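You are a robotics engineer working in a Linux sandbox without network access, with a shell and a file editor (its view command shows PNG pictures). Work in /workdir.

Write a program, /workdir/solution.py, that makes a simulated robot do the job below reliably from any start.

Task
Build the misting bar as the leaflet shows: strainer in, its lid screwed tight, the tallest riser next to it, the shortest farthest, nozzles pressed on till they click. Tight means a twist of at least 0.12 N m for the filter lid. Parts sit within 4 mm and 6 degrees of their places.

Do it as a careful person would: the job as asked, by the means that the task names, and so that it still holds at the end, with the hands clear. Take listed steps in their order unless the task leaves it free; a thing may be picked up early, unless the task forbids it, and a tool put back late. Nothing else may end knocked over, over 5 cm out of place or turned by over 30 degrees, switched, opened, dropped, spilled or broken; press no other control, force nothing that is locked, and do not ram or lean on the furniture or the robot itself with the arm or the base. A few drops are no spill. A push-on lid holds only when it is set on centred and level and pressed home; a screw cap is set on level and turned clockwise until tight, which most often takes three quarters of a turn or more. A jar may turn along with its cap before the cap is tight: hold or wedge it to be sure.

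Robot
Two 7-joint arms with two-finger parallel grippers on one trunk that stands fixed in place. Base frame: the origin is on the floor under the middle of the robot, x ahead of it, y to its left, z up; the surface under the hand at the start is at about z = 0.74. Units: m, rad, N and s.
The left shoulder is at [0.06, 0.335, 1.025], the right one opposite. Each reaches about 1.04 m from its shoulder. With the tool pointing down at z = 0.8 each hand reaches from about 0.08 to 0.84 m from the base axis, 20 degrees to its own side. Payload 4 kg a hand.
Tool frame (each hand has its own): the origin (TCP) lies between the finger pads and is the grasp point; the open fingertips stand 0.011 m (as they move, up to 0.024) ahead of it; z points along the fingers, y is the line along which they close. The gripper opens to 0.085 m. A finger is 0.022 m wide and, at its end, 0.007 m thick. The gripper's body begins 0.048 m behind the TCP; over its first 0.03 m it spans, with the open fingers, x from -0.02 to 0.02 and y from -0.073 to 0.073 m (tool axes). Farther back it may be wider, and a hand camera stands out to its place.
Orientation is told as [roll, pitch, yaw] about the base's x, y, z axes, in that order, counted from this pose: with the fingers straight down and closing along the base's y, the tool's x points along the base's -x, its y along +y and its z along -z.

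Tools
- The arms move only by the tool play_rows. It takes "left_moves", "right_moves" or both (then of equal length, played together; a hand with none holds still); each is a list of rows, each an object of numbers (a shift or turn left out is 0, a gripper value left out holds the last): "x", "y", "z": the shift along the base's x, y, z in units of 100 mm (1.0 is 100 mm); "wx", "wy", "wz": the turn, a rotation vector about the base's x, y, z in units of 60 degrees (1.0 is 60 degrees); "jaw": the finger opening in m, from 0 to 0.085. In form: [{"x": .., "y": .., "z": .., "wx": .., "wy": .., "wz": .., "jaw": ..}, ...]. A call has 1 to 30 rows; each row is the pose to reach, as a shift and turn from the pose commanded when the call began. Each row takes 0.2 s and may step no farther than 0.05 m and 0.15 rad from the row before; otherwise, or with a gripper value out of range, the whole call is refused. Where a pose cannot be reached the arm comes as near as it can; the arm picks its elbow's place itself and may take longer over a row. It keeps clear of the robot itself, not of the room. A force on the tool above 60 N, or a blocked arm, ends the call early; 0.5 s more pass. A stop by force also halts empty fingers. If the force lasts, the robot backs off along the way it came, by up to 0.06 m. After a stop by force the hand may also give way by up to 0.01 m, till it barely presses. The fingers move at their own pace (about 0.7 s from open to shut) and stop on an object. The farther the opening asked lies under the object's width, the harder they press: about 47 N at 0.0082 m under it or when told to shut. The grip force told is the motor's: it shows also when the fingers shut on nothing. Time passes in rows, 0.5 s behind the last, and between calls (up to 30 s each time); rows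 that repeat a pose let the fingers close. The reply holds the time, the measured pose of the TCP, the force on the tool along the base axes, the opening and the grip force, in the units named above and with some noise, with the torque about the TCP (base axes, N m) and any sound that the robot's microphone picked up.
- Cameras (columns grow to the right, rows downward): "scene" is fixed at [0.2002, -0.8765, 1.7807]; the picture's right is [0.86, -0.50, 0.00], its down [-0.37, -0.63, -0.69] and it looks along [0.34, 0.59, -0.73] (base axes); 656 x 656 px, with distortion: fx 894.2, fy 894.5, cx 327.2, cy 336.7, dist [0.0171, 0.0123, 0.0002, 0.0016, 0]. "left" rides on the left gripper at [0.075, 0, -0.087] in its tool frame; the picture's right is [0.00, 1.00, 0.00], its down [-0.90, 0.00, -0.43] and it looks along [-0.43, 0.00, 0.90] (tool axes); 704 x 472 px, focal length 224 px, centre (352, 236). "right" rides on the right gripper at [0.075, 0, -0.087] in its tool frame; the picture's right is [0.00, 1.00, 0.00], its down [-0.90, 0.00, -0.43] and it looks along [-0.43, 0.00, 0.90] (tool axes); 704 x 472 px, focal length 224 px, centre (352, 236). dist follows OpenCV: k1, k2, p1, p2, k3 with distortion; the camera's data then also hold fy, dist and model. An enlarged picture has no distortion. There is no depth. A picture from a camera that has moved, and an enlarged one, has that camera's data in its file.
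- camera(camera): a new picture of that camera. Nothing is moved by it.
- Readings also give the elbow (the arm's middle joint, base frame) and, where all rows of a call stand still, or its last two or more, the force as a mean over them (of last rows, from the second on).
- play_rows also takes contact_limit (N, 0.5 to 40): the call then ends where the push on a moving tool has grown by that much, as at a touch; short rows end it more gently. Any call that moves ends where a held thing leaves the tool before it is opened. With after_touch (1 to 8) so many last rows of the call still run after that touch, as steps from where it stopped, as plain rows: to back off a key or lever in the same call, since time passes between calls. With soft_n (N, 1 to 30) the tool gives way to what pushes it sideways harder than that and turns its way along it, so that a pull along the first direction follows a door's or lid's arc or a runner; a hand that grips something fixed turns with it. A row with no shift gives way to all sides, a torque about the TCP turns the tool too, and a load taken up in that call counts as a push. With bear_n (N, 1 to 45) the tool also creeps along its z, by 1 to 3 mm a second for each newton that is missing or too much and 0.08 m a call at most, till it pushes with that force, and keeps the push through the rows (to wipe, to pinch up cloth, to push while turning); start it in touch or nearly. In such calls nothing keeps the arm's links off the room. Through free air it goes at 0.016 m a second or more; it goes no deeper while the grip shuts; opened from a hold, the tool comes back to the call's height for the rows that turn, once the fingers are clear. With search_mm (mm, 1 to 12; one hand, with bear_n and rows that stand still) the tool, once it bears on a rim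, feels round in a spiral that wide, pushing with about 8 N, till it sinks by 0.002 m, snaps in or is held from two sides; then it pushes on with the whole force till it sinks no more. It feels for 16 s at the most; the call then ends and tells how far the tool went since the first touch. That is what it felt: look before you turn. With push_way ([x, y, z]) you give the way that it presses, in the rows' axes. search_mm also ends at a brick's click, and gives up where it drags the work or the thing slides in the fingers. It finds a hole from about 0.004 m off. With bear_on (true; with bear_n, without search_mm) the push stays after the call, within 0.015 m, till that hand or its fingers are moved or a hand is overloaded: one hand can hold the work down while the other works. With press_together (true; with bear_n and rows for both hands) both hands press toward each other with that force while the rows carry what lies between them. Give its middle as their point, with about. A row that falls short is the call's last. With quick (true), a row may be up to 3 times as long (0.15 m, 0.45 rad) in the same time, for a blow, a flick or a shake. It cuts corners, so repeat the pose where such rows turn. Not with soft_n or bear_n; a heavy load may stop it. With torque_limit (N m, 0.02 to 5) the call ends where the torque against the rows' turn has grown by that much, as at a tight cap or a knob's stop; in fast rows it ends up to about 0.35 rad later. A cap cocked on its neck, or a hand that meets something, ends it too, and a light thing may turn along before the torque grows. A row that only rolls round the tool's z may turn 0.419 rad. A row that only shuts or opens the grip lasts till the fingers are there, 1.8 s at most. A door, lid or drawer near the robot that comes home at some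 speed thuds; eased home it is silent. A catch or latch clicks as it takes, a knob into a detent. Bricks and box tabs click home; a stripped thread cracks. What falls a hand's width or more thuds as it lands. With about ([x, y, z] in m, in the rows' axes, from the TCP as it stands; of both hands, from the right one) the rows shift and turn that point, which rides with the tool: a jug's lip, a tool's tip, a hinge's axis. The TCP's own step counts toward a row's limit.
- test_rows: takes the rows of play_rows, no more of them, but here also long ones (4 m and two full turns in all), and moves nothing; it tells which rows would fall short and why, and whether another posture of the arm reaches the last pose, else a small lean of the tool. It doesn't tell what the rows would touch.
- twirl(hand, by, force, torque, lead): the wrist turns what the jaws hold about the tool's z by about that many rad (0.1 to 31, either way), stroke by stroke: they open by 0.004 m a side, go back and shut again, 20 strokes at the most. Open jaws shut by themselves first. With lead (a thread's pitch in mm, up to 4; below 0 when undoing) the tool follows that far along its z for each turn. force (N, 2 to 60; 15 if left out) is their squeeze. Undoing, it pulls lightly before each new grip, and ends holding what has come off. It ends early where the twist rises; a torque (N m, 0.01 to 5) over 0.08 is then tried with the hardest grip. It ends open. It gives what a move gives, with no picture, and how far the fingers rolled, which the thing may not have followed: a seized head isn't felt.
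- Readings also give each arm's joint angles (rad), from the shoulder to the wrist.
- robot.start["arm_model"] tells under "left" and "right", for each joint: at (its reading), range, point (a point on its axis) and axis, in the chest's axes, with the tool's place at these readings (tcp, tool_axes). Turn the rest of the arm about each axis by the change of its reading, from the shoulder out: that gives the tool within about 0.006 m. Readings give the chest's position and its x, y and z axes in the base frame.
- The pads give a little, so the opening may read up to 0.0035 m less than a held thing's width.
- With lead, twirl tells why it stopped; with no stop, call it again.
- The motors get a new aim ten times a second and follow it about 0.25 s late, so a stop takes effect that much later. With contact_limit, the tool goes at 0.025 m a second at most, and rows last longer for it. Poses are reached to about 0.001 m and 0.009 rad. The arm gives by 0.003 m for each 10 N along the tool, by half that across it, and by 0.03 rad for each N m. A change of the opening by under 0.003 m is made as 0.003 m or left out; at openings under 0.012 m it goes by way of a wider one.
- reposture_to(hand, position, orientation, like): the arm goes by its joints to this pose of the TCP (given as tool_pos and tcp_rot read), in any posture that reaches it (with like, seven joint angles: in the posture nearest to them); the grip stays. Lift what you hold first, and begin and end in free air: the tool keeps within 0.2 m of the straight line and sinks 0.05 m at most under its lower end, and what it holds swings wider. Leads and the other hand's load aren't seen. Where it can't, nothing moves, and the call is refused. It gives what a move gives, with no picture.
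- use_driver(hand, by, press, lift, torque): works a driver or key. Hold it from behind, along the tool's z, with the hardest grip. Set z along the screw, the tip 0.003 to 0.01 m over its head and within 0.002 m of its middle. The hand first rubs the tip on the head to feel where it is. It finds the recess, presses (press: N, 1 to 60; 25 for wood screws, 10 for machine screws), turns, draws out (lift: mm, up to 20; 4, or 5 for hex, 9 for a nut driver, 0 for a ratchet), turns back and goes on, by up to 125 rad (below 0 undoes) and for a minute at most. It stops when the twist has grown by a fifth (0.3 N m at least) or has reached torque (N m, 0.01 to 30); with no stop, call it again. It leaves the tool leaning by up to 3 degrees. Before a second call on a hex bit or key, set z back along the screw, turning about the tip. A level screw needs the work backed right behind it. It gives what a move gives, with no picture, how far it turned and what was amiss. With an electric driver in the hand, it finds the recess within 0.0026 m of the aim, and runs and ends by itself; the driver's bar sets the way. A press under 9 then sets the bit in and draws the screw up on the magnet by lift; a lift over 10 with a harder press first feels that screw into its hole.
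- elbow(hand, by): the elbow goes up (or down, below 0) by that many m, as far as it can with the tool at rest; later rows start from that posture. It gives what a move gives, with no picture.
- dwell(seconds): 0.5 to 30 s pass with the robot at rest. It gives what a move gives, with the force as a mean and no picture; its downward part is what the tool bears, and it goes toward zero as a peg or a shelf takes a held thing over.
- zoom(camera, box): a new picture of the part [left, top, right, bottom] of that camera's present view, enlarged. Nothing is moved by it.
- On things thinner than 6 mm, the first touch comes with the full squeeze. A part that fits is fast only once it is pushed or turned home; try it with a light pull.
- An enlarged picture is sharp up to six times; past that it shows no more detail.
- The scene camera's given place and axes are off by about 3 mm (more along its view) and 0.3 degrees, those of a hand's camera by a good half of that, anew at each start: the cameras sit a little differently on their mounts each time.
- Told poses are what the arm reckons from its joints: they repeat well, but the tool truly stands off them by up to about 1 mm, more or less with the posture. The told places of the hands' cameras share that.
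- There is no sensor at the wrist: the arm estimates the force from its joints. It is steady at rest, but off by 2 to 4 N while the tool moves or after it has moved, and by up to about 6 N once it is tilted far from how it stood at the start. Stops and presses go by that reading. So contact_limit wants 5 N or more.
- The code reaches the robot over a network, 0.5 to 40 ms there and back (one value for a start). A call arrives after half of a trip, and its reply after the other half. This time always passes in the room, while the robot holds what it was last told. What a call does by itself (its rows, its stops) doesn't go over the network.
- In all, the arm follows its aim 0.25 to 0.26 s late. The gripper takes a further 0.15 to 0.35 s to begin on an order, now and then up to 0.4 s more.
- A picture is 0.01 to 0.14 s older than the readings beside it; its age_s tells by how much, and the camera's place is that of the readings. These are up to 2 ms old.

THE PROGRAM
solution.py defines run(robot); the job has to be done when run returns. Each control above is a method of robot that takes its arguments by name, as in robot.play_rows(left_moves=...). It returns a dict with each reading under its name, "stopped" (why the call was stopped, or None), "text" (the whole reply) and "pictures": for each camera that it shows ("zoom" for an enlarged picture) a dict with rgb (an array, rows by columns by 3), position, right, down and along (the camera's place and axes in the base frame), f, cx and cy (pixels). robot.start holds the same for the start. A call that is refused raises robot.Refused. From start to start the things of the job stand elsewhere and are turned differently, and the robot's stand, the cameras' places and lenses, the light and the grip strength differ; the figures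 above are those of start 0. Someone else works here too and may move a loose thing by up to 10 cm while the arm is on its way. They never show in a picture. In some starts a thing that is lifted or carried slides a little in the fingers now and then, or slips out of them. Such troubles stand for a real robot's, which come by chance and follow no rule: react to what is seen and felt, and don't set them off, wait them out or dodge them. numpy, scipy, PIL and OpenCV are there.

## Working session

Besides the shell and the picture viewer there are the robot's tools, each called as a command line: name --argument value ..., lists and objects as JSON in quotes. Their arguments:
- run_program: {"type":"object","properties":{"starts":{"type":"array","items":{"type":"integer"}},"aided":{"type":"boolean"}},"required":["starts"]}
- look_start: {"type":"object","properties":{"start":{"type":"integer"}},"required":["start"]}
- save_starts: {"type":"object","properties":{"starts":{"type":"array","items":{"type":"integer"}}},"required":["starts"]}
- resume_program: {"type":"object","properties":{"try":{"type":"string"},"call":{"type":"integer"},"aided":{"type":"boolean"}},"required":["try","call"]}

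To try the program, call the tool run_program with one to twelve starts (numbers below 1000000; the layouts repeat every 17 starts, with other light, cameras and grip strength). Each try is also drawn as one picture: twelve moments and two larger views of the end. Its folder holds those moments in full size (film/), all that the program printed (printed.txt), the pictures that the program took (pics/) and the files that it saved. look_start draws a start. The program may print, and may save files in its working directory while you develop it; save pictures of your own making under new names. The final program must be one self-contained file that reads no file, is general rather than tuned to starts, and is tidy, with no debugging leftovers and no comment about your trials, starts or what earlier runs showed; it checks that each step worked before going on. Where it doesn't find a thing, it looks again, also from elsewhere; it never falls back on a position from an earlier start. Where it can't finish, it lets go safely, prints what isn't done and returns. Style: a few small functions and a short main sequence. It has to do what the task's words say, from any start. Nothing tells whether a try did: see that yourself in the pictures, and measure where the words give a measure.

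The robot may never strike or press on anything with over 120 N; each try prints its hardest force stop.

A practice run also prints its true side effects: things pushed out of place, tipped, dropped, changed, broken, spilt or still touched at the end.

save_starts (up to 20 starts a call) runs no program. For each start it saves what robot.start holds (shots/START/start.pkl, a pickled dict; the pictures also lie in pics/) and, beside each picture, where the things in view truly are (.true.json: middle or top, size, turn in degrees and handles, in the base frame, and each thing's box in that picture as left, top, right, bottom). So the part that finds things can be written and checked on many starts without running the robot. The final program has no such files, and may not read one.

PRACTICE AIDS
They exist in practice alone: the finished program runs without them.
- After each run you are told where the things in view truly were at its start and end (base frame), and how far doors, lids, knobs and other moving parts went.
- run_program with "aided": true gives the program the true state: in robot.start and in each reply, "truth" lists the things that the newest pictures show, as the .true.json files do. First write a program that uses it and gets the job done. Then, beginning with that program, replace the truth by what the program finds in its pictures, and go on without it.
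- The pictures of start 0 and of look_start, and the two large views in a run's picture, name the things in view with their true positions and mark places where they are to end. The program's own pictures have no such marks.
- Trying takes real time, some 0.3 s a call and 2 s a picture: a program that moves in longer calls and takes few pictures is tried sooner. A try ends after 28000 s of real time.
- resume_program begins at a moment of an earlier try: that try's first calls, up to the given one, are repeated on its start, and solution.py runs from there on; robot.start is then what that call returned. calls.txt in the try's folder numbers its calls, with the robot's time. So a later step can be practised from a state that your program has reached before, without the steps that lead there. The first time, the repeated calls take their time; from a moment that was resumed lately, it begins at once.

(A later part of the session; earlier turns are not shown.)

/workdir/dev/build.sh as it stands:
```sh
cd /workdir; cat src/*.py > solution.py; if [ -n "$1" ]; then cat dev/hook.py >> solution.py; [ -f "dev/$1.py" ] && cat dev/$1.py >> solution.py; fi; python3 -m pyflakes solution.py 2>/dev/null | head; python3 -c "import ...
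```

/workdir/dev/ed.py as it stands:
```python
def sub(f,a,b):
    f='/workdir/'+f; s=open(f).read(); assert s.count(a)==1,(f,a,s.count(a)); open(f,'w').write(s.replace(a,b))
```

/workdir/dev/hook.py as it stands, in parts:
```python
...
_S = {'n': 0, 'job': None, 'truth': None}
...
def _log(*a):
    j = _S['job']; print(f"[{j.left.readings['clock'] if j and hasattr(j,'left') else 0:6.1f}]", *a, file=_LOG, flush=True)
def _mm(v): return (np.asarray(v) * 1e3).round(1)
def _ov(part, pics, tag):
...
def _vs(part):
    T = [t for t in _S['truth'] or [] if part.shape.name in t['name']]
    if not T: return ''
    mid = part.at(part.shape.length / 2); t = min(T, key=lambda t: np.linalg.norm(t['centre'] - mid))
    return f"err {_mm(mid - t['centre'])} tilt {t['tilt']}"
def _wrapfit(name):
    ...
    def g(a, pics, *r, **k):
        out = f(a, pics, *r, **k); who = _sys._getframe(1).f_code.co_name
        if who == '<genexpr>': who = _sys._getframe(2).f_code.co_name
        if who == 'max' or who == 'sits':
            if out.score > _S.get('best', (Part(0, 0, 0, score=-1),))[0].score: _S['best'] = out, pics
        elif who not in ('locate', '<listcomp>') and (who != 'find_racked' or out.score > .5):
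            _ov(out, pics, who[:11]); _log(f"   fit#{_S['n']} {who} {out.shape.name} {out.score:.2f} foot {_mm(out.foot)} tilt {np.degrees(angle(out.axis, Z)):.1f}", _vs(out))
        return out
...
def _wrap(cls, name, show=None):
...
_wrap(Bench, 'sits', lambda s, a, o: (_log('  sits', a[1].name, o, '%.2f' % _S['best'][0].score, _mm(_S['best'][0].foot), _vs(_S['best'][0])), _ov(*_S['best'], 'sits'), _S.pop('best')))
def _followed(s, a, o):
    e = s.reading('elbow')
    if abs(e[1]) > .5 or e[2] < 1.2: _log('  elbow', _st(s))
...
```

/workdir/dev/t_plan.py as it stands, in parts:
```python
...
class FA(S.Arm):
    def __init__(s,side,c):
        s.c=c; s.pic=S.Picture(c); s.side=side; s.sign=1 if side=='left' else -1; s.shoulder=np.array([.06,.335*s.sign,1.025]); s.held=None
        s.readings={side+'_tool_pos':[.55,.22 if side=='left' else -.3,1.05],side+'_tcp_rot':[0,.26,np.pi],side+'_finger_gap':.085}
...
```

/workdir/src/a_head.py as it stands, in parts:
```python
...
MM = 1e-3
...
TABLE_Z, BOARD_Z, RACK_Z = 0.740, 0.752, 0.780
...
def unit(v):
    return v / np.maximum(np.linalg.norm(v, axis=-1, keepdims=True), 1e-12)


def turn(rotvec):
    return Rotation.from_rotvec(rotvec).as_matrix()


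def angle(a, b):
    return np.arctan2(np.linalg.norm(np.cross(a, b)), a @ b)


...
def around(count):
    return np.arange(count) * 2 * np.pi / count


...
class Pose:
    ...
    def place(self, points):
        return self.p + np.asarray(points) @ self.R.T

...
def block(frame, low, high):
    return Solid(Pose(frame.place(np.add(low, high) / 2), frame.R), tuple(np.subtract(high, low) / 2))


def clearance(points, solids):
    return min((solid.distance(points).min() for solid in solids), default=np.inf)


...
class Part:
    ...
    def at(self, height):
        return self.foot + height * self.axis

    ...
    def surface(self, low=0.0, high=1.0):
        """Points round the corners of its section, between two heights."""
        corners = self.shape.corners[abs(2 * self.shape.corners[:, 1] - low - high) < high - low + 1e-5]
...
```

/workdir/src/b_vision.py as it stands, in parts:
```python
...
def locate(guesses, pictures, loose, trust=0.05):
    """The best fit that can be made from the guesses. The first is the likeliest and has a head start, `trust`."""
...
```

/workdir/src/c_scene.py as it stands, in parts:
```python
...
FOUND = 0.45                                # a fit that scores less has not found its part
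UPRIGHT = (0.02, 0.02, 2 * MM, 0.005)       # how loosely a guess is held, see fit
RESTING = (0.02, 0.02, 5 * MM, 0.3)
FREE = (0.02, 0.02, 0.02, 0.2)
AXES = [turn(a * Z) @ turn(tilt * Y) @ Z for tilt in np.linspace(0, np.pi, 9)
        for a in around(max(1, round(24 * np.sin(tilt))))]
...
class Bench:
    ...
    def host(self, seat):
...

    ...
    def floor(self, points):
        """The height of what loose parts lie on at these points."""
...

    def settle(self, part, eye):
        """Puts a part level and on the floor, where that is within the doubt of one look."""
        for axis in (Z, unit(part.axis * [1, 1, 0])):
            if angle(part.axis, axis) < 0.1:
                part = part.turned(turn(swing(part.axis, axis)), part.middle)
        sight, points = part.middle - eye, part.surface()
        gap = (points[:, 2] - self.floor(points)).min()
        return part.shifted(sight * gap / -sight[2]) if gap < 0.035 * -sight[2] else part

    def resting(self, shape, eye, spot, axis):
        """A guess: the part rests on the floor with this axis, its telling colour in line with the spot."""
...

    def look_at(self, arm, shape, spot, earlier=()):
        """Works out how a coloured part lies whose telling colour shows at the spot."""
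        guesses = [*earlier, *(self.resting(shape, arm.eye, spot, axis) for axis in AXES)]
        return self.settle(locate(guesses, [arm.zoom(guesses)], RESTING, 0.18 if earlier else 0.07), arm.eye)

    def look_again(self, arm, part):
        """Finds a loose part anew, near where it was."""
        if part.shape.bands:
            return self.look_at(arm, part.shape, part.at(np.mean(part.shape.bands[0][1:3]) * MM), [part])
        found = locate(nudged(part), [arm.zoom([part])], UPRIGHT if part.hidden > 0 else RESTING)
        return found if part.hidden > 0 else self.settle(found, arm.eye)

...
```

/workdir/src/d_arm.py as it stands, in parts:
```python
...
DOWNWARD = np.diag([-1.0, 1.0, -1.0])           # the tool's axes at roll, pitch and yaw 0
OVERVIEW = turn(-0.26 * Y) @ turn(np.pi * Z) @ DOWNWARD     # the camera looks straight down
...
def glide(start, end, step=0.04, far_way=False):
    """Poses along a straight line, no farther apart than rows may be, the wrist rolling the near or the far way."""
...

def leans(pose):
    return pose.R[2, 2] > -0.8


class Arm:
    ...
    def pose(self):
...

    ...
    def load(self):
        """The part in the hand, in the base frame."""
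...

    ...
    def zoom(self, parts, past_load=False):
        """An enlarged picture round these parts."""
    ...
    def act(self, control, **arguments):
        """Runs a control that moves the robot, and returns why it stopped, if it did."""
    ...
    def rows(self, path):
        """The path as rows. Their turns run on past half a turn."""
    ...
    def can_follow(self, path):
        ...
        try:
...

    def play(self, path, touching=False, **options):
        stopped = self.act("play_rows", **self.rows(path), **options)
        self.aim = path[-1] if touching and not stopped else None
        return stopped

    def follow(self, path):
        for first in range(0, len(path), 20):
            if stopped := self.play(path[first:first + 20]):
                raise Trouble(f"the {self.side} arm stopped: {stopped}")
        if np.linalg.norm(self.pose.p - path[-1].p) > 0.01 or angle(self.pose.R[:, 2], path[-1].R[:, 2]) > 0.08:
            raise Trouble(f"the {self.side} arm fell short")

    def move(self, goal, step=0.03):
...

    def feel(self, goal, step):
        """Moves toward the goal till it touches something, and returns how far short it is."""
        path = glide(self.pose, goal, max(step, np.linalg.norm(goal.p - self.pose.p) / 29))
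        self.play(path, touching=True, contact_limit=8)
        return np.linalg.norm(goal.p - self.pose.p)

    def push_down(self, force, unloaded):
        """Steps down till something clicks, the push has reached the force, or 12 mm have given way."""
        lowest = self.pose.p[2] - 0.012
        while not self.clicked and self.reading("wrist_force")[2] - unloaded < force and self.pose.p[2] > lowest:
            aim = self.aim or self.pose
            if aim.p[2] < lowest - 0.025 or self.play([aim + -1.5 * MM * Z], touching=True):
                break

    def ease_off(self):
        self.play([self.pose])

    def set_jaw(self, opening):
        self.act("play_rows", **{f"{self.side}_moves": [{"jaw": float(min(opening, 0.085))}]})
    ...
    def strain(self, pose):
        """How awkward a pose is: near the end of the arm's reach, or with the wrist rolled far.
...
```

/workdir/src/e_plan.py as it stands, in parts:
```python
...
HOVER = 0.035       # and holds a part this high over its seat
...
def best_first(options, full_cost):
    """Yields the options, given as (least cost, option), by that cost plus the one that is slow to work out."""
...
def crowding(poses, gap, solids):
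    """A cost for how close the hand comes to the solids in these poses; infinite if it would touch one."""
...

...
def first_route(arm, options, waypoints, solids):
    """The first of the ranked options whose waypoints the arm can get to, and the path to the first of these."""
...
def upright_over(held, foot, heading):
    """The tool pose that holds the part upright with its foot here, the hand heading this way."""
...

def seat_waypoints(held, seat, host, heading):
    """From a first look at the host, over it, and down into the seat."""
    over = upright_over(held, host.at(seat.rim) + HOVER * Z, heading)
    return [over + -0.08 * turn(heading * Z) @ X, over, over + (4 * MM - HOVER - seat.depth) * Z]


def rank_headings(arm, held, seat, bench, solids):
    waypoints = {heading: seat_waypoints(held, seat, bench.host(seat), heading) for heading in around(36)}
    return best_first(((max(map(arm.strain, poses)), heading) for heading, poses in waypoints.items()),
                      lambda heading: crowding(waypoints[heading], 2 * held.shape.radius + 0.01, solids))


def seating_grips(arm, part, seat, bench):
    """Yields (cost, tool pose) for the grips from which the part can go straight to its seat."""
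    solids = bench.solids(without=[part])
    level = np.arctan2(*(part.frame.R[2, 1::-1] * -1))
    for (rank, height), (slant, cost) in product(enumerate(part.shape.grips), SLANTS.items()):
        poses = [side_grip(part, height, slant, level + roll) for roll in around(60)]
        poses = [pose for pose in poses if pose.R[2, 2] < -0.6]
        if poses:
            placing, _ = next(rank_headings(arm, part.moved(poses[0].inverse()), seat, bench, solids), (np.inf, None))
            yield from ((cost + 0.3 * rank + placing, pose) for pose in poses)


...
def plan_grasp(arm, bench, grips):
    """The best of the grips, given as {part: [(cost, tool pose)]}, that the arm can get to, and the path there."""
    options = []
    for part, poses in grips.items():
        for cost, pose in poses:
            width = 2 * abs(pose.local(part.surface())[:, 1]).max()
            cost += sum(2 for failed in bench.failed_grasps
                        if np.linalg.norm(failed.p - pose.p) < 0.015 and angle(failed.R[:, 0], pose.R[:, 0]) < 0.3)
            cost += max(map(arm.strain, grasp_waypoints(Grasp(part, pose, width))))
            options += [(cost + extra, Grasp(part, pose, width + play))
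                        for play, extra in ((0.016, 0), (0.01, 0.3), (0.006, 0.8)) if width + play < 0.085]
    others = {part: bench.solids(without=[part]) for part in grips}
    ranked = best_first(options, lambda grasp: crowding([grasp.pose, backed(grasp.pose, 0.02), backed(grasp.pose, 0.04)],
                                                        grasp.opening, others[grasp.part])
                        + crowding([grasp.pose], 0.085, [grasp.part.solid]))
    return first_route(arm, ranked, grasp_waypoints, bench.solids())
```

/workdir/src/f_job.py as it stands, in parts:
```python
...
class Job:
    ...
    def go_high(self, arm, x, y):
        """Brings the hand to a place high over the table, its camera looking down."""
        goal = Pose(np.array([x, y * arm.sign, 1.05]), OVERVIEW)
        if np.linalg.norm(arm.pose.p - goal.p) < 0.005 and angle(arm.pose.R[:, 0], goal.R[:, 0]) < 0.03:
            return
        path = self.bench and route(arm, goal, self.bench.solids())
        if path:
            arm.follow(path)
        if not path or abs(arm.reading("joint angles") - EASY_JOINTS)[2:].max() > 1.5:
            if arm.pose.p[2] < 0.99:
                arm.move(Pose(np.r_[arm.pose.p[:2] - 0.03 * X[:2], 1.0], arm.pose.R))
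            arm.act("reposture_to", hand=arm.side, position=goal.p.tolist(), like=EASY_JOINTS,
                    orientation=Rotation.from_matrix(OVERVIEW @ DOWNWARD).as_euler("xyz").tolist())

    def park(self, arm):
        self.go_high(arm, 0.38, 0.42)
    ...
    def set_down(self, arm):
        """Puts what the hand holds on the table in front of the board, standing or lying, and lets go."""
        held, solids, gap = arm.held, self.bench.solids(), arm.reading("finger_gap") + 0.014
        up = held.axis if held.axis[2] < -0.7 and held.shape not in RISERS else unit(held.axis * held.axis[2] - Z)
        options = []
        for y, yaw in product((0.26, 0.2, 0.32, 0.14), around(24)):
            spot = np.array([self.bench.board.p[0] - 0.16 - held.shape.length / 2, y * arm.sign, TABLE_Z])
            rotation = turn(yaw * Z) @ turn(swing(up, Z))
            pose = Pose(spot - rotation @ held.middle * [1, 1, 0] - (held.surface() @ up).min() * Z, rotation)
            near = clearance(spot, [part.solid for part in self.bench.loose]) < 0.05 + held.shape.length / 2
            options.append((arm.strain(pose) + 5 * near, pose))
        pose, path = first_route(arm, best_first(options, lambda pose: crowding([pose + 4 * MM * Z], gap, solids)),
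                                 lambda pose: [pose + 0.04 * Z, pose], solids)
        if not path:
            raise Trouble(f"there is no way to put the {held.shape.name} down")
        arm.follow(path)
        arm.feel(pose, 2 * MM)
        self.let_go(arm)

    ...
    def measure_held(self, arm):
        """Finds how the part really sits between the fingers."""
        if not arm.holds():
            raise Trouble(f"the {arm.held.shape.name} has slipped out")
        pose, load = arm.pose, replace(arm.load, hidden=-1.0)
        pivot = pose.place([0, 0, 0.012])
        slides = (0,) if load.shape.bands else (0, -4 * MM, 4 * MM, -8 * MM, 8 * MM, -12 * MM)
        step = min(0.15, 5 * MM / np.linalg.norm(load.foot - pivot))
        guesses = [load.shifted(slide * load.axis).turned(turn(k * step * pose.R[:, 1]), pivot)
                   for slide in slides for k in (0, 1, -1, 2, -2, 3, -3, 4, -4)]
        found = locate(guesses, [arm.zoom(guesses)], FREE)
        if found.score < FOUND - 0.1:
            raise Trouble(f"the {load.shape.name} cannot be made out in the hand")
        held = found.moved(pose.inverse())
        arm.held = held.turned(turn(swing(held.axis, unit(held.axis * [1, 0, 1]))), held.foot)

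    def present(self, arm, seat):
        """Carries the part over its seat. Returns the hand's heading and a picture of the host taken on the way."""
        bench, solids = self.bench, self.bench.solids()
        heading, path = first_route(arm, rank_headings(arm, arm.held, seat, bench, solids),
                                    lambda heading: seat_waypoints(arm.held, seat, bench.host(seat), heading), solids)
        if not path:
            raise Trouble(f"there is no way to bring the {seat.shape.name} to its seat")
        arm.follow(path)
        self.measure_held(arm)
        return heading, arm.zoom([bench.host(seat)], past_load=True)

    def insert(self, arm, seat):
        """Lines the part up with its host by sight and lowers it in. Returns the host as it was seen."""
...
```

View /tmp/a.png

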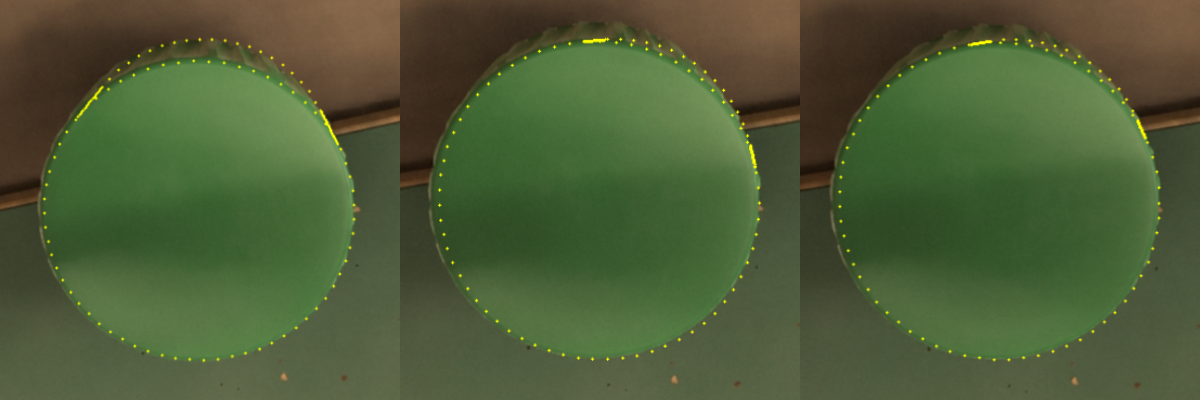

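```bash
cd /workdir; python3 - <<'E'
import sys; sys.path.insert(0,'dev')
from ed import sub
sub('src/c_scene.py','''    def look_at(self, arm, shape, spot, earlier=()):
        """Works out how a coloured part lies whose telling colour shows at the spot."""
        guesses = [*earlier, *(self.resting(shape, arm.eye, spot, axis) for axis in AXES)]
        return self.settle(locate(guesses, [arm.zoom(guesses)], RESTING, 0.18 if earlier else 0.07), arm.eye)
''','''    def look_at(self, arm, shape, spot, earlier=None):
        """Works out how a coloured part lies whose telling colour shows at the spot.

        Seen end on, its lean is hard to tell: it is taken to stand, or to lie as it did, unless that clearly fails.
        """
        guesses = [self.resting(shape, arm.eye, spot, axis) for axis in AXES]
        pictures, likely = [arm.zoom(guesses)], earlier or guesses[0]
        expected = locate([likely], pictures, STANDING if likely.axis[2] > 0.7 else RESTING)
        other = locate(guesses, pictures, RESTING)
        doubt = 0.22 if earlier and expected.score > FOUND else 0.1
        return self.settle(other if other.score > expected.score + doubt else expected, arm.eye)
''')
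sub('src/c_scene.py','* MM), [part])','* MM), part)')
sub('src/c_scene.py','''RESTING = (''','''STANDING = (0.02, 0.02, 5 * MM, 0.003)
RESTING = (''')
sub('src/c_scene.py','''        for axis in (Z, unit(part.axis * [1, 1, 0])):
            if angle(part.axis, axis) < 0.1:
''','''        flat = np.ptp(self.floor(part.surface())) == 0
        for axis in (Z, unit(part.axis * [1, 1, 0])):
            if angle(part.axis, axis) < (0.25 if flat else 0.08):
''')
sub('src/f_job.py','found = locate(guesses, [arm.zoom(guesses)], FREE)','found = locate(guesses, [arm.zoom(guesses)], FREE, trust=0.2 if load.shape.bands else 0.01)')
# aim tracking
sub('src/d_arm.py','''    def play(self, path, touching=False, **options):
        stopped = self.act("play_rows", **self.rows(path), **options)
        self.aim = path[-1] if touching and not stopped else None
        return stopped

    def follow(self, path):
''','''    def play(self, path, **options):
        stopped = self.act("play_rows", **self.rows(path), **options)
        self.aim = None if stopped or near(self.pose, path[-1], 1.8 * MM, 0.025) else path[-1]
        return stopped

    def follow(self, path):
        path = (glide(self.aim, self.pose) if self.aim else []) + path
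''')
sub('src/d_arm.py','''        if np.linalg.norm(self.pose.p - path[-1].p) > 0.01 or angle(self.pose.R[:, 2], path[-1].R[:, 2]) > 0.08:
''','''        if not near(self.pose, path[-1], 0.01, 0.08):
''')
sub('src/d_arm.py','self.play(path, touching=True, contact_limit=8)','self.play(path, contact_limit=8)')
sub('src/d_arm.py','self.play([aim + -1.5 * MM * Z], touching=True)','self.play([aim + -1.5 * MM * Z])')
sub('src/d_arm.py','''    def ease_off(self):
        self.play([self.pose])
''','''    def ease_off(self):
        if self.aim:
            self.move(self.pose)
''')
sub('src/d_arm.py','''def leans(pose):''','''def near(a, b, distance, rotation):
    return np.linalg.norm(a.p - b.p) < distance and Rotation.from_matrix(a.R.T @ b.R).magnitude() < rotation


def leans(pose):''')
sub('src/f_job.py','''        if np.linalg.norm(arm.pose.p - goal.p) < 0.005 and angle(arm.pose.R[:, 0], goal.R[:, 0]) < 0.03:
''','''        if near(arm.pose, goal, 0.005, 0.03):
''')
sub('src/f_job.py','''            near = clearance(spot, [part.solid for part in self.bench.loose]) < 0.05 + held.shape.length / 2
            options.append((arm.strain(pose) + 5 * near, pose))''','''            taken = clearance(spot, [part.solid for part in self.bench.loose]) < 0.05 + held.shape.length / 2
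            options.append((arm.strain(pose) + 5 * taken, pose))''')
sub('src/e_plan.py','''            cost += sum(2 for failed in bench.failed_grasps
                        if np.linalg.norm(failed.p - pose.p) < 0.015 and angle(failed.R[:, 0], pose.R[:, 0]) < 0.3)
''','''            cost += sum(2 for failed in bench.failed_grasps if near(failed, pose, 0.015, 0.3))
''')
sub('src/f_job.py','''                    orientation=Rotation.from_matrix(OVERVIEW @ DOWNWARD).as_euler("xyz").tolist())
''','''                    orientation=Rotation.from_matrix(OVERVIEW @ DOWNWARD).as_euler("xyz").tolist())
            arm.aim = None
''')
# first look
sub('src/e_plan.py','''def seat_waypoints(held, seat, host, heading):
    """From a first look at the host, over it, and down into the seat."""
    over = upright_over(held, host.at(seat.rim) + HOVER * Z, heading)
    return [over + -0.08 * turn(heading * Z) @ X, over, over + (4 * MM - HOVER - seat.depth) * Z]


def rank_headings(arm, held, seat, bench, solids):
    waypoints = {heading: seat_waypoints(held, seat, bench.host(seat), heading) for heading in around(36)}
    return best_first(((max(map(arm.strain, poses)), heading) for heading, poses in waypoints.items()),
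                      lambda heading: crowding(waypoints[heading], 2 * held.shape.radius + 0.01, solids))
''','''def rank_seatings(arm, held, seat, bench, solids):
    """The ways to seat a held part, best first: a heading, and the poses of a first look, over the host and in it."""
    options = []
    for heading in around(36):
        over = upright_over(held, bench.host(seat).at(seat.rim) + HOVER * Z, heading)
        for aside in ([-0.08, 0.1, 0], [-0.08, -0.1, 0]) if leans(over) else ([-0.065, 0, 0],):
            poses = [over + turn(heading * Z) @ aside, over, over + (4 * MM - HOVER - seat.depth) * Z]
            options.append((max(map(arm.strain, poses)), (heading, poses)))

    def crowded(option):
        first, *later = option[1]
        shoulders = [block(bench.manifold, (-0.07, -0.16, 0), (0.07, 0.16, first.p[2] - BOARD_Z))]
        blocked = clearance(np.linspace(first.place(held.foot), later[0].place(held.foot), 9), solids) < held.shape.radius
        return np.inf if blocked else crowding(glide(first, later[0]) + [first, *later], 2 * held.shape.radius + 0.01, solids)

    return best_first(options, crowded)
''')
sub('src/e_plan.py','''        shoulders = [block(bench.manifold, (-0.07, -0.16, 0), (0.07, 0.16, first.p[2] - BOARD_Z))]
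''','')
sub('src/e_plan.py','next(rank_headings(','next(rank_seatings(')
sub('src/f_job.py','''        heading, path = first_route(arm, rank_headings(arm, arm.held, seat, bench, solids),
                                    lambda heading: seat_waypoints(arm.held, seat, bench.host(seat), heading), solids)
''','''        way, path = first_route(arm, rank_seatings(arm, arm.held, seat, bench, solids), lambda way: way[1], solids)
''')
sub('src/f_job.py','return heading, arm.zoom([bench.host(seat)], past_load=True)','return way[0], arm.zoom([bench.host(seat)], past_load=True)')
sub('dev/hook.py',"""        out = f(a, pics, *r, **k); who""","""        out = f(a, pics, *r, **k); _S['last'] = pics; who""")
sub('dev/hook.py',"""elif who not in ('locate', '<listcomp>') and""","""elif who not in ('locate', '<listcomp>', 'look_at') and""")
sub('dev/hook.py',"""def _followed(s, a, o):""","""def _looked(s, a, o): _ov(o, _S['last'], 'look_at'); _log(f"   fit#{_S['n']} look_at {o.shape.name} {o.score:.2f} foot {_mm(o.foot)} tilt {np.degrees(angle(o.axis, Z)):.1f}", _vs(o))
_wrap(Bench, 'look_at', _looked)
def _followed(s, a, o):""")
E
sh dev/build.sh dbg
```

```text
1307 solution.py
```

run_program --starts '[0]' --aided true

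```text
start 0: the program ran to its end; ended at 1083 s after 883 calls; force stops 0; side effects: none; picture: runs/019_start0/film.png
truly, at the start (base frame, m): strainer middle [0.568, 0.234, 0.778], turned -95.0 degrees; tall riser middle [0.63, -0.267, 0.827], turned -90.0 degrees; medium riser middle [0.69, -0.267, 0.812], turned -90.0 degrees; short riser middle [0.57, -0.267, 0.797], turned -90.0 degrees; filter lid middle [0.748, 0.211, 0.769], turned -97.0 degrees; mist nozzle middle [0.559, -0.342, 0.762], turned 116.0 degrees; mist nozzle middle [0.645, -0.319, 0.762], turned -79.0 degrees; mist nozzle middle [0.685, -0.408, 0.75], turned -82.0 degrees; mist manifold middle [0.63, -0.05, 0.789], turned -90.0 degrees; green potting board middle [0.62, -0.052, 0.76], turned -90.0 degrees
truly, at the end (base frame, m): strainer middle [0.63, 0.044, 0.815], turned -113.0 degrees; tall riser middle [0.63, -0.267, 0.827], turned -90.0 degrees; medium riser middle [0.69, -0.267, 0.812], turned -90.0 degrees; short riser middle [0.57, -0.267, 0.797], turned -90.0 degrees; filter lid middle [0.444, 0.141, 0.757], turned -125.0 degrees; mist nozzle middle [0.561, -0.341, 0.762], turned 26.0 degrees; mist nozzle middle [0.647, -0.319, 0.762], turned 10.0 degrees; mist nozzle middle [0.685, -0.408, 0.75], turned -82.0 degrees
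Trying again: the filter lid could not be taken
Trying again: the filter lid could not be taken
Trying again: the filter lid could not be taken
Trying again: the filter lid could not be taken
Trying again: the filter lid could not be taken
Trying again: the filter lid could not be taken
Giving up: 6 tries have failed
Not done: lid on the bowl, tall riser in its port, medium riser in its port, short riser in its port, nozzle on the tall riser, nozzle on the medium riser, nozzle on the short riser
```

```bash
cd /workdir; python3 - <<'E'
import sys; sys.path.insert(0,'dev')
from ed import sub
sub('src/e_plan.py','''        first, *later = option[1]
        blocked = clearance(np.linspace(first.place(held.foot), later[0].place(held.foot), 9), solids) < held.shape.radius
        return np.inf if blocked else crowding(glide(first, later[0]) + [first, *later], 2 * held.shape.radius + 0.01, solids)
''','''        first, over, home = option[1]
        level = [first] + glide(first, over)
        if clearance(np.vstack([pose.place(held.surface()) for pose in level]), solids) < 8 * MM:
            return np.inf
        return crowding(level + [home], 2 * held.shape.radius + 0.01, solids)
''')
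sub('dev/t_plan.py',"s.held=None","s.held=None; s.aim=None")
E
(python3 dev/t_plan.py 0 1 2 3 4 5 6 7 8 > /tmp/p1.txt 2>&1 &) ; python3 dev/t_plan.py 9 10 11 12 13 14 15 16 > /tmp/p2.txt 2>&1; sleep 25; cat /tmp/p1.txt /tmp/p2.txt | sed 's/ 0\.[0-9][0-9]//g'
```

```text
0 st b12 t12 o45|fi b12 t12 o66|ta b12 t12 o31|me b0 t0 o31|sh b-0 t0 o31|no b90 t0 o37|no b90 t0 o37|no b90 t6 o31 15
1 st b90 t6 o45|fi b12 t12 o66|ta b25 t25 o31|me b25 t25 o31|sh b12 t12 o31|no b90 t0 o37|no b90 t0 o37|no b90 t0 o37 11
2 st b-0 t0 o45|fi b12 t12 o67|ta b25 t25 o31|me b25 t25 o31|sh b25 t25 o31|no b90 t6 o37|no SHIFT b90 t0 o45 skew2|no SHIFT b-90 t0 o43 skew104 25
3 st b12 t12 o45|fi b12 t12 o66|ta b25 t25 o31|me b25 t25 o31|sh b12 t12 o31|no b90 t0 o37|no b83 t7 o37|no b90 t0 o37 12
4 st b12 t12 o45|fi b12 t12 o66|ta b25 t25 o31|me b25 t25 o31|sh b12 t12 o31|no b90 t0 o37|no b90 t0 o37|no b83 t7 o37 13
5 st b-0 t0 o45|fi b0 t0 o67|ta b25 t25 o31|me b25 t25 o31|sh b12 t12 o31|no b90 t0 o31|no b12 t12 o37|no b90 t0 o37 13
6 st b12 t12 o45|fi b12 t12 o67|ta b25 t25 o31|me b12 t12 o31|sh b12 t12 o31|no b90 t0 o37|no b90 t0 o37|no b83 t7 o37 12
7 st b0 t0 o45|fi b-0 t0 o66|ta b25 t25 o31|me b12 t12 o31|sh b-0 t0 o31|no b90 t0 o37|no b83 t7 o37|no SHIFT b90 t0 o44 skew0 16
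8 st b12 t12 o45|fi b25 t25 o67|ta b25 t25 o31|me b25 t25 o31|sh b12 t12 o31|no b90 t0 o37|no b97 t7 o37|no SHIFT NONE 31
9 st b12 t12 o45|fi b12 t28 o67|ta b25 t25 o31|me b25 t25 o31|sh b12 t12 o31|no b90 t0 o37|no b12 t12 o37|no b90 t6 o37 13
10 st b12 t12 o45|fi b12 t12 o66|ta b25 t25 o31|me b25 t25 o31|sh b12 t12 o31|no b90 t0 o37|no b97 t7 o37|no SHIFT b-90 t0 o42 skew102 16
11 st b12 t12 o45|fi b25 t25 o66|ta b25 t25 o31|me b25 t25 o31|sh b12 t12 o31|no b90 t0 o37|no b90 t0 o31|no SHIFT NONE 28
12 st b12 t12 o45|fi b12 t12 o66|ta b25 t25 o31|me b25 t25 o31|sh b12 t12 o31|no b90 t0 o37|no b90 t6 o37|no SHIFT b90 t0 o49 skew161 17
13 st b12 t12 o44|fi b25 t25 o66|ta b25 t25 o31|me b25 t25 o31|sh b12 t12 o31|no b90 t0 o37|no b90 t0 o37|no b97 t7 o37 11
14 st b90 t6 o45|fi b0 t20 o67|ta b25 t25 o31|me b12 t12 o31|sh b-0 t0 o31|no b90 t6 o37|no SHIFT b-90 t0 o42 skew78|no SHIFT b-151 t0 o51 skew139 36
15 st b12 t12 o45|fi b0 t15 o66|ta b12 t12 o31|me b-0 t0 o31|sh b-0 t0 o31|no b90 t0 o37|no b90 t5 o37|no SHIFT b83 t7 o44 skew1 25
16 st b12 t12 o45|fi b12 t12 o66|ta b25 t25 o31|me b25 t25 o31|sh b12 t12 o31|no b97 t7 o37|no b90 t0 o37|no SHIFT b90 t0 o45 skew111 23
```

```bash
cd /workdir; sh dev/build.sh dbg
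```

```text
1309 solution.py
```

run_program --starts '[0]' --aided true

```text
start 0: the program ran to its end; ended at 344 s after 215 calls; force stops 0; side effects: none; picture: runs/020_start0/film.png
truly, at the start (base frame, m): strainer middle [0.568, 0.234, 0.778], turned -95.0 degrees; tall riser middle [0.63, -0.267, 0.827], turned -90.0 degrees; medium riser middle [0.69, -0.267, 0.812], turned -90.0 degrees; short riser middle [0.57, -0.267, 0.797], turned -90.0 degrees; filter lid middle [0.748, 0.211, 0.769], turned -97.0 degrees; mist nozzle middle [0.559, -0.342, 0.762], turned 116.0 degrees; mist nozzle middle [0.645, -0.319, 0.762], turned -79.0 degrees; mist nozzle middle [0.685, -0.408, 0.75], turned -82.0 degrees; mist manifold middle [0.63, -0.05, 0.789], turned -90.0 degrees; green potting board middle [0.62, -0.052, 0.76], turned -90.0 degrees
truly, at the end (base frame, m): strainer middle [0.63, 0.045, 0.815], turned -113.0 degrees; tall riser middle [0.63, -0.267, 0.827], turned -90.0 degrees; medium riser middle [0.69, -0.266, 0.812], turned -90.0 degrees; short riser middle [0.57, -0.267, 0.797], turned -90.0 degrees; filter lid middle [0.63, 0.044, 0.829], turned -115.0 degrees; mist nozzle middle [0.561, -0.341, 0.762], turned 26.0 degrees; mist nozzle middle [0.647, -0.319, 0.762], turned 10.0 degrees; mist nozzle middle [0.685, -0.408, 0.75], turned -82.0 degrees
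Trying again: the right arm fell short
Trying again: the fingers missed the tall riser
Trying again: the fingers missed the tall riser
Trying again: the fingers missed the tall riser
Trying again: the fingers missed the tall riser
Trying again: the fingers missed the tall riser
Giving up: 6 tries have failed
Not done: tall riser in its port, medium riser in its port, short riser in its port, nozzle on the tall riser, nozzle on the medium riser, nozzle on the short riser
```

```bash
cd /workdir/runs/020_start0; cut -c1-220 log.txt | sed -n '24,72p'
```

```text
[  57.4]    fit#10 look_at filter lid 0.65 foot [750.1 209.3 752. ] tilt 0.0 err [ 2.1 -1.7 -0.2] tilt 0
[  57.4]    fit#11 look_at nozzle 0.34 foot [ 653.3 -336.   752. ] tilt 0.0 err [  6.3 -17.    4. ] tilt 90
[  65.3]    fit#12 look_at filter lid 0.64 foot [748.7 209.1 752. ] tilt 0.0 err [ 0.7 -1.9 -0.2] tilt 0
[  69.3]   feel short 0.9 lat [-0.9  0.1] F [0.7 0.6 2.1] 
[  72.4]   took True left p [745.3 209.7 819.7] q 0.24 0.98 0.17 1.04 -0.19 0.92 0.15 F [1.2 1.1 0.4] gap 50.8 gf 27.5 elb [ 401.  251. 1258.] opening 66.4 tool tilt 12 beta 12
[  75.8]    fit#13 measure_held filter lid 0.58 foot [575.3  66.5 863.8] tilt 0.8 err [ 0.2 -2.2  1.6] tilt 0
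[  75.8]   held foot [-1.8  2.1 29.8] slant 11.0
[  75.8]   presented heading 330 left p [572.6  70.4 893.4] q 0.52 0.62 0.10 1.51 -0.10 0.80 0.14 F [0.3 1.  1.5] gap 50.8 gf 27.3 elb [ 277.  211. 1366.]
[  75.8]    fit#14 insert strainer 0.78 foot [630.3  41.9 792.1] tilt 0.0 err [ 0.3 -2.1  3.1] tilt 0
[  77.1]    fit#15 insert strainer 0.77 foot [630.3  41.9 792.4] tilt 0.0 err [ 0.3 -2.1  3.4] tilt 0
[  77.1]    fit#16 measure_held filter lid 0.59 foot [630.9  41.1 866.5] tilt 0.5 err [ 1.  -2.8  3.3] tilt 1
[  77.1]   held foot [-0.4  1.6 28.3] slant 11.3
[  81.4]   feel short 10.6 lat [ 0.1 -0.2] F [1.  1.7 1.4] stop
[  83.0]    fit#17 insert strainer 0.77 foot [630.3  41.9 792.4] tilt 0.0 err [ 0.3 -2.1  3.4] tilt 0
[  83.0]    fit#18 measure_held filter lid 0.59 foot [631.1  42.  865.3] tilt 0.2 err [ 2.  -3.   3.1] tilt 0
[  83.0]   held foot [ 0.   1.5 28.3] slant 11.0
[  87.7]   feel short 4.7 lat [ 0.3 -0.9] F [-0.2  0.9  3.7] stop
[  87.7]   pushed [627.7  44.6 852.7] F [-0.2  0.9  3.7] from 1.6 aim [0. 0. 0.] click False
[  90.6]   sits lid on the bowl True 0.75 [631.   40.6 825.6] err [ 1.3 -2.4  4.4] tilt 0
[  90.6] tighten
[  90.6] press   
[ 107.9]   feel short 5.5 lat [0.8 0.5] F [ 0.7 -0.2  1.7] stop
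[ 112.1]   pushed [ 632.6 -173.8  836. ] F [-3.8 -2.1 15.6] from 0.0 aim [0. 0. 0.] click False
[ 119.7]    fit#20 tighten filter lid 0.61 foot [631.6  41.1 823.8] tilt 0.5 err [ 1.5 -1.9  2.6] tilt 0
[ 123.1]   feel short 0.2 lat [0.  0.1] F [0.1 1.7 1. ] 
[ 191.1]   act twirl None left p [630.8  43.5 846.1] q 0.22 1.04 -0.64 0.96 0.56 1.28 2.74 F [0.5 1.  1.6] gap 74.5 gf 0.1 elb [ 414.  258. 1241.] 15.533 
[ 230.3]   act twirl the twist at the wrist rose to the torque asked for left p [629.6  44.6 845.7] q 0.44 0.95 -0.05 0.99 0.04 1.19 0.17 F [1.3 1.7 2.2] gap 74.8 gf 0.0 elb [ 372.  189. 1270.] 3.351 
[ 232.1] install tall riser in its port
[ 232.1] search tall riser in its port
[ 243.7]    fit#21 find_racked short riser 0.78 foot [ 571.8 -266.7  756.1] tilt 0.0 err [1.9 0.3 0.1] tilt 0
[ 243.7]    fit#22 find_racked tall riser 0.79 foot [ 631.7 -266.6  756.3] tilt 0.1 err [1.6 0.3 0.3] tilt 0
[ 243.7]    fit#23 find_racked medium riser 0.78 foot [ 691.3 -267.   756.8] tilt 0.0 err [ 1.3 -1.   0.8] tilt 0
[ 243.7]    fit#24 look_at nozzle 0.63 foot [ 700.  -406.2  750.3] tilt 90.0 err [ 1.2 -0.3  0.3] tilt 90
[ 243.7]    fit#25 look_at nozzle 0.68 foot [ 646.2 -305.3  762.3] tilt 90.0 err [ 1.6 -0.1  0.3] tilt 90
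[ 243.7]    fit#26 look_at nozzle 0.65 foot [ 569.  -354.1  762.3] tilt 90.0 err [ 1.7 -0.6  0.3] tilt 90
[ 251.4]    fit#27 look_again tall riser 0.79 foot [ 631.8 -266.7  755.9] tilt 0.2 err [ 1.8  0.5 -0.1] tilt 0
[ 252.4] >> Trying again: the right arm fell short
[ 252.4] install tall riser in its port
[ 252.4] search tall riser in its port
[ 256.7]    fit#28 find_racked short riser 0.79 foot [ 572.2 -267.1  756.5] tilt 0.1 err [ 2.2 -0.   0.5] tilt 0
[ 256.7]    fit#29 find_racked tall riser 0.81 foot [ 631.9 -267.   756.6] tilt 0.0 err [1.9 0.  0.6] tilt 0
[ 256.7]    fit#30 find_racked medium riser 0.77 foot [ 691.6 -267.2  757. ] tilt 0.0 err [ 1.6 -1.2  1. ] tilt 0
[ 256.7]    fit#31 look_at nozzle 0.64 foot [ 700.3 -406.5  750.3] tilt 90.0 err [ 1.4 -0.6  0.3] tilt 90
[ 256.7]    fit#32 look_at nozzle 0.68 foot [ 646.5 -305.6  762.3] tilt 90.0 err [ 2.  -0.4  0.3] tilt 90
[ 256.7]    fit#33 look_at nozzle 0.65 foot [ 569.4 -354.3  762.3] tilt 90.0 err [ 2.  -0.9  0.3] tilt 90
[ 264.6]    fit#34 look_again tall riser 0.80 foot [ 631.8 -266.9  756.4] tilt 0.2 err [1.8 0.3 0.4] tilt 0
[ 268.5]   feel short 9.7 lat [-1.7 -1.1] F [ 0.1 -0.7 -0.1] 
[ 270.5] >> Trying again: the fingers missed the tall riser
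[ 270.5] install tall riser in its port
```

```bash
cd /workdir; python3 - <<'E'
import sys; sys.path.insert(0,'dev')
from ed import sub
sub('src/d_arm.py','''    def play(self, path, **options):
        stopped = self.act("play_rows", **self.rows(path), **options)
        self.aim = None if stopped or near(self.pose, path[-1], 1.8 * MM, 0.025) else path[-1]
        return stopped
''','''    def play(self, path, touching=False, **options):
        stopped = self.act("play_rows", **self.rows(path), **options)
        self.aim = path[-1]
        if stopped or not touching and (near(self.pose, self.aim, 2 * MM, 0.025) or self.can_follow(path[-1:])):
            self.aim = None
        return stopped
''')
sub('src/d_arm.py','self.play(path, contact_limit=8)','self.play(path, touching=True, contact_limit=8)')
sub('src/d_arm.py','self.play([aim + -1.5 * MM * Z])','self.play([aim + -1.5 * MM * Z], touching=True)')
E
sh dev/build.sh dbg
```

```text
1311 solution.py
```

run_program --starts '[0]' --aided true

```text
start 0: the program ran to its end; ended at 700 s after 472 calls; force stops 0; side effects: mist nozzle is still touched; picture: runs/021_start0/film.png
truly, at the start (base frame, m): strainer middle [0.568, 0.234, 0.778], turned -95.0 degrees; tall riser middle [0.63, -0.267, 0.827], turned -90.0 degrees; medium riser middle [0.69, -0.267, 0.812], turned -90.0 degrees; short riser middle [0.57, -0.267, 0.797], turned -90.0 degrees; filter lid middle [0.748, 0.211, 0.769], turned -97.0 degrees; mist nozzle middle [0.559, -0.342, 0.762], turned 116.0 degrees; mist nozzle middle [0.645, -0.319, 0.762], turned -79.0 degrees; mist nozzle middle [0.685, -0.408, 0.75], turned -82.0 degrees; mist manifold middle [0.63, -0.05, 0.789], turned -90.0 degrees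; green potting board middle [0.62, -0.052, 0.76], turned -90.0 degrees
truly, at the end (base frame, m): tall riser middle [0.631, -0.036, 0.86], turned -65.0 degrees; medium riser middle [0.632, -0.101, 0.845], turned -80.0 degrees; short riser middle [0.632, -0.166, 0.83], turned -66.0 degrees; filter lid middle [0.631, 0.044, 0.829], turned -112.0 degrees; mist nozzle middle [0.63, -0.093, 0.909], turned -93.0 degrees; mist nozzle middle [0.631, -0.036, 0.933], turned -123.0 degrees; mist nozzle middle [0.765, -0.07, 0.786], turned 78.0 degrees; misting bar leaflet middle [0.885, -0.045, 0.873], turned -91.0 degrees; mist manifold middle [0.631, -0.049, 0.789], turned -90.0 degrees; green potting board middle [0.621, -0.051, 0.76], turned -90.0 degrees
Trying again: the lid is not tight: the twist at the wrist rose to the torque asked for
Trying again: the nozzle has not stayed in its seat
Trying again: the nozzle has not stayed in its seat
Trying again: the fingers missed the nozzle
Trying again: there is no way to put the nozzle down
Trying again: there is no way to put the nozzle down
Trying again: there is no way to put the nozzle down
Giving up: 6 tries have failed
Trying again: there is no way to put the nozzle down
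Trying again: there is no way to put the nozzle down
Trying again: there is no way to put the nozzle down
Trying again: there is no way to put the nozzle down
Trying again: there is no way to put the nozzle down
Trying again: there is no way to put the nozzle down
The hands could not be cleared
Not done: nozzle on the medium riser, nozzle on the short riser
```

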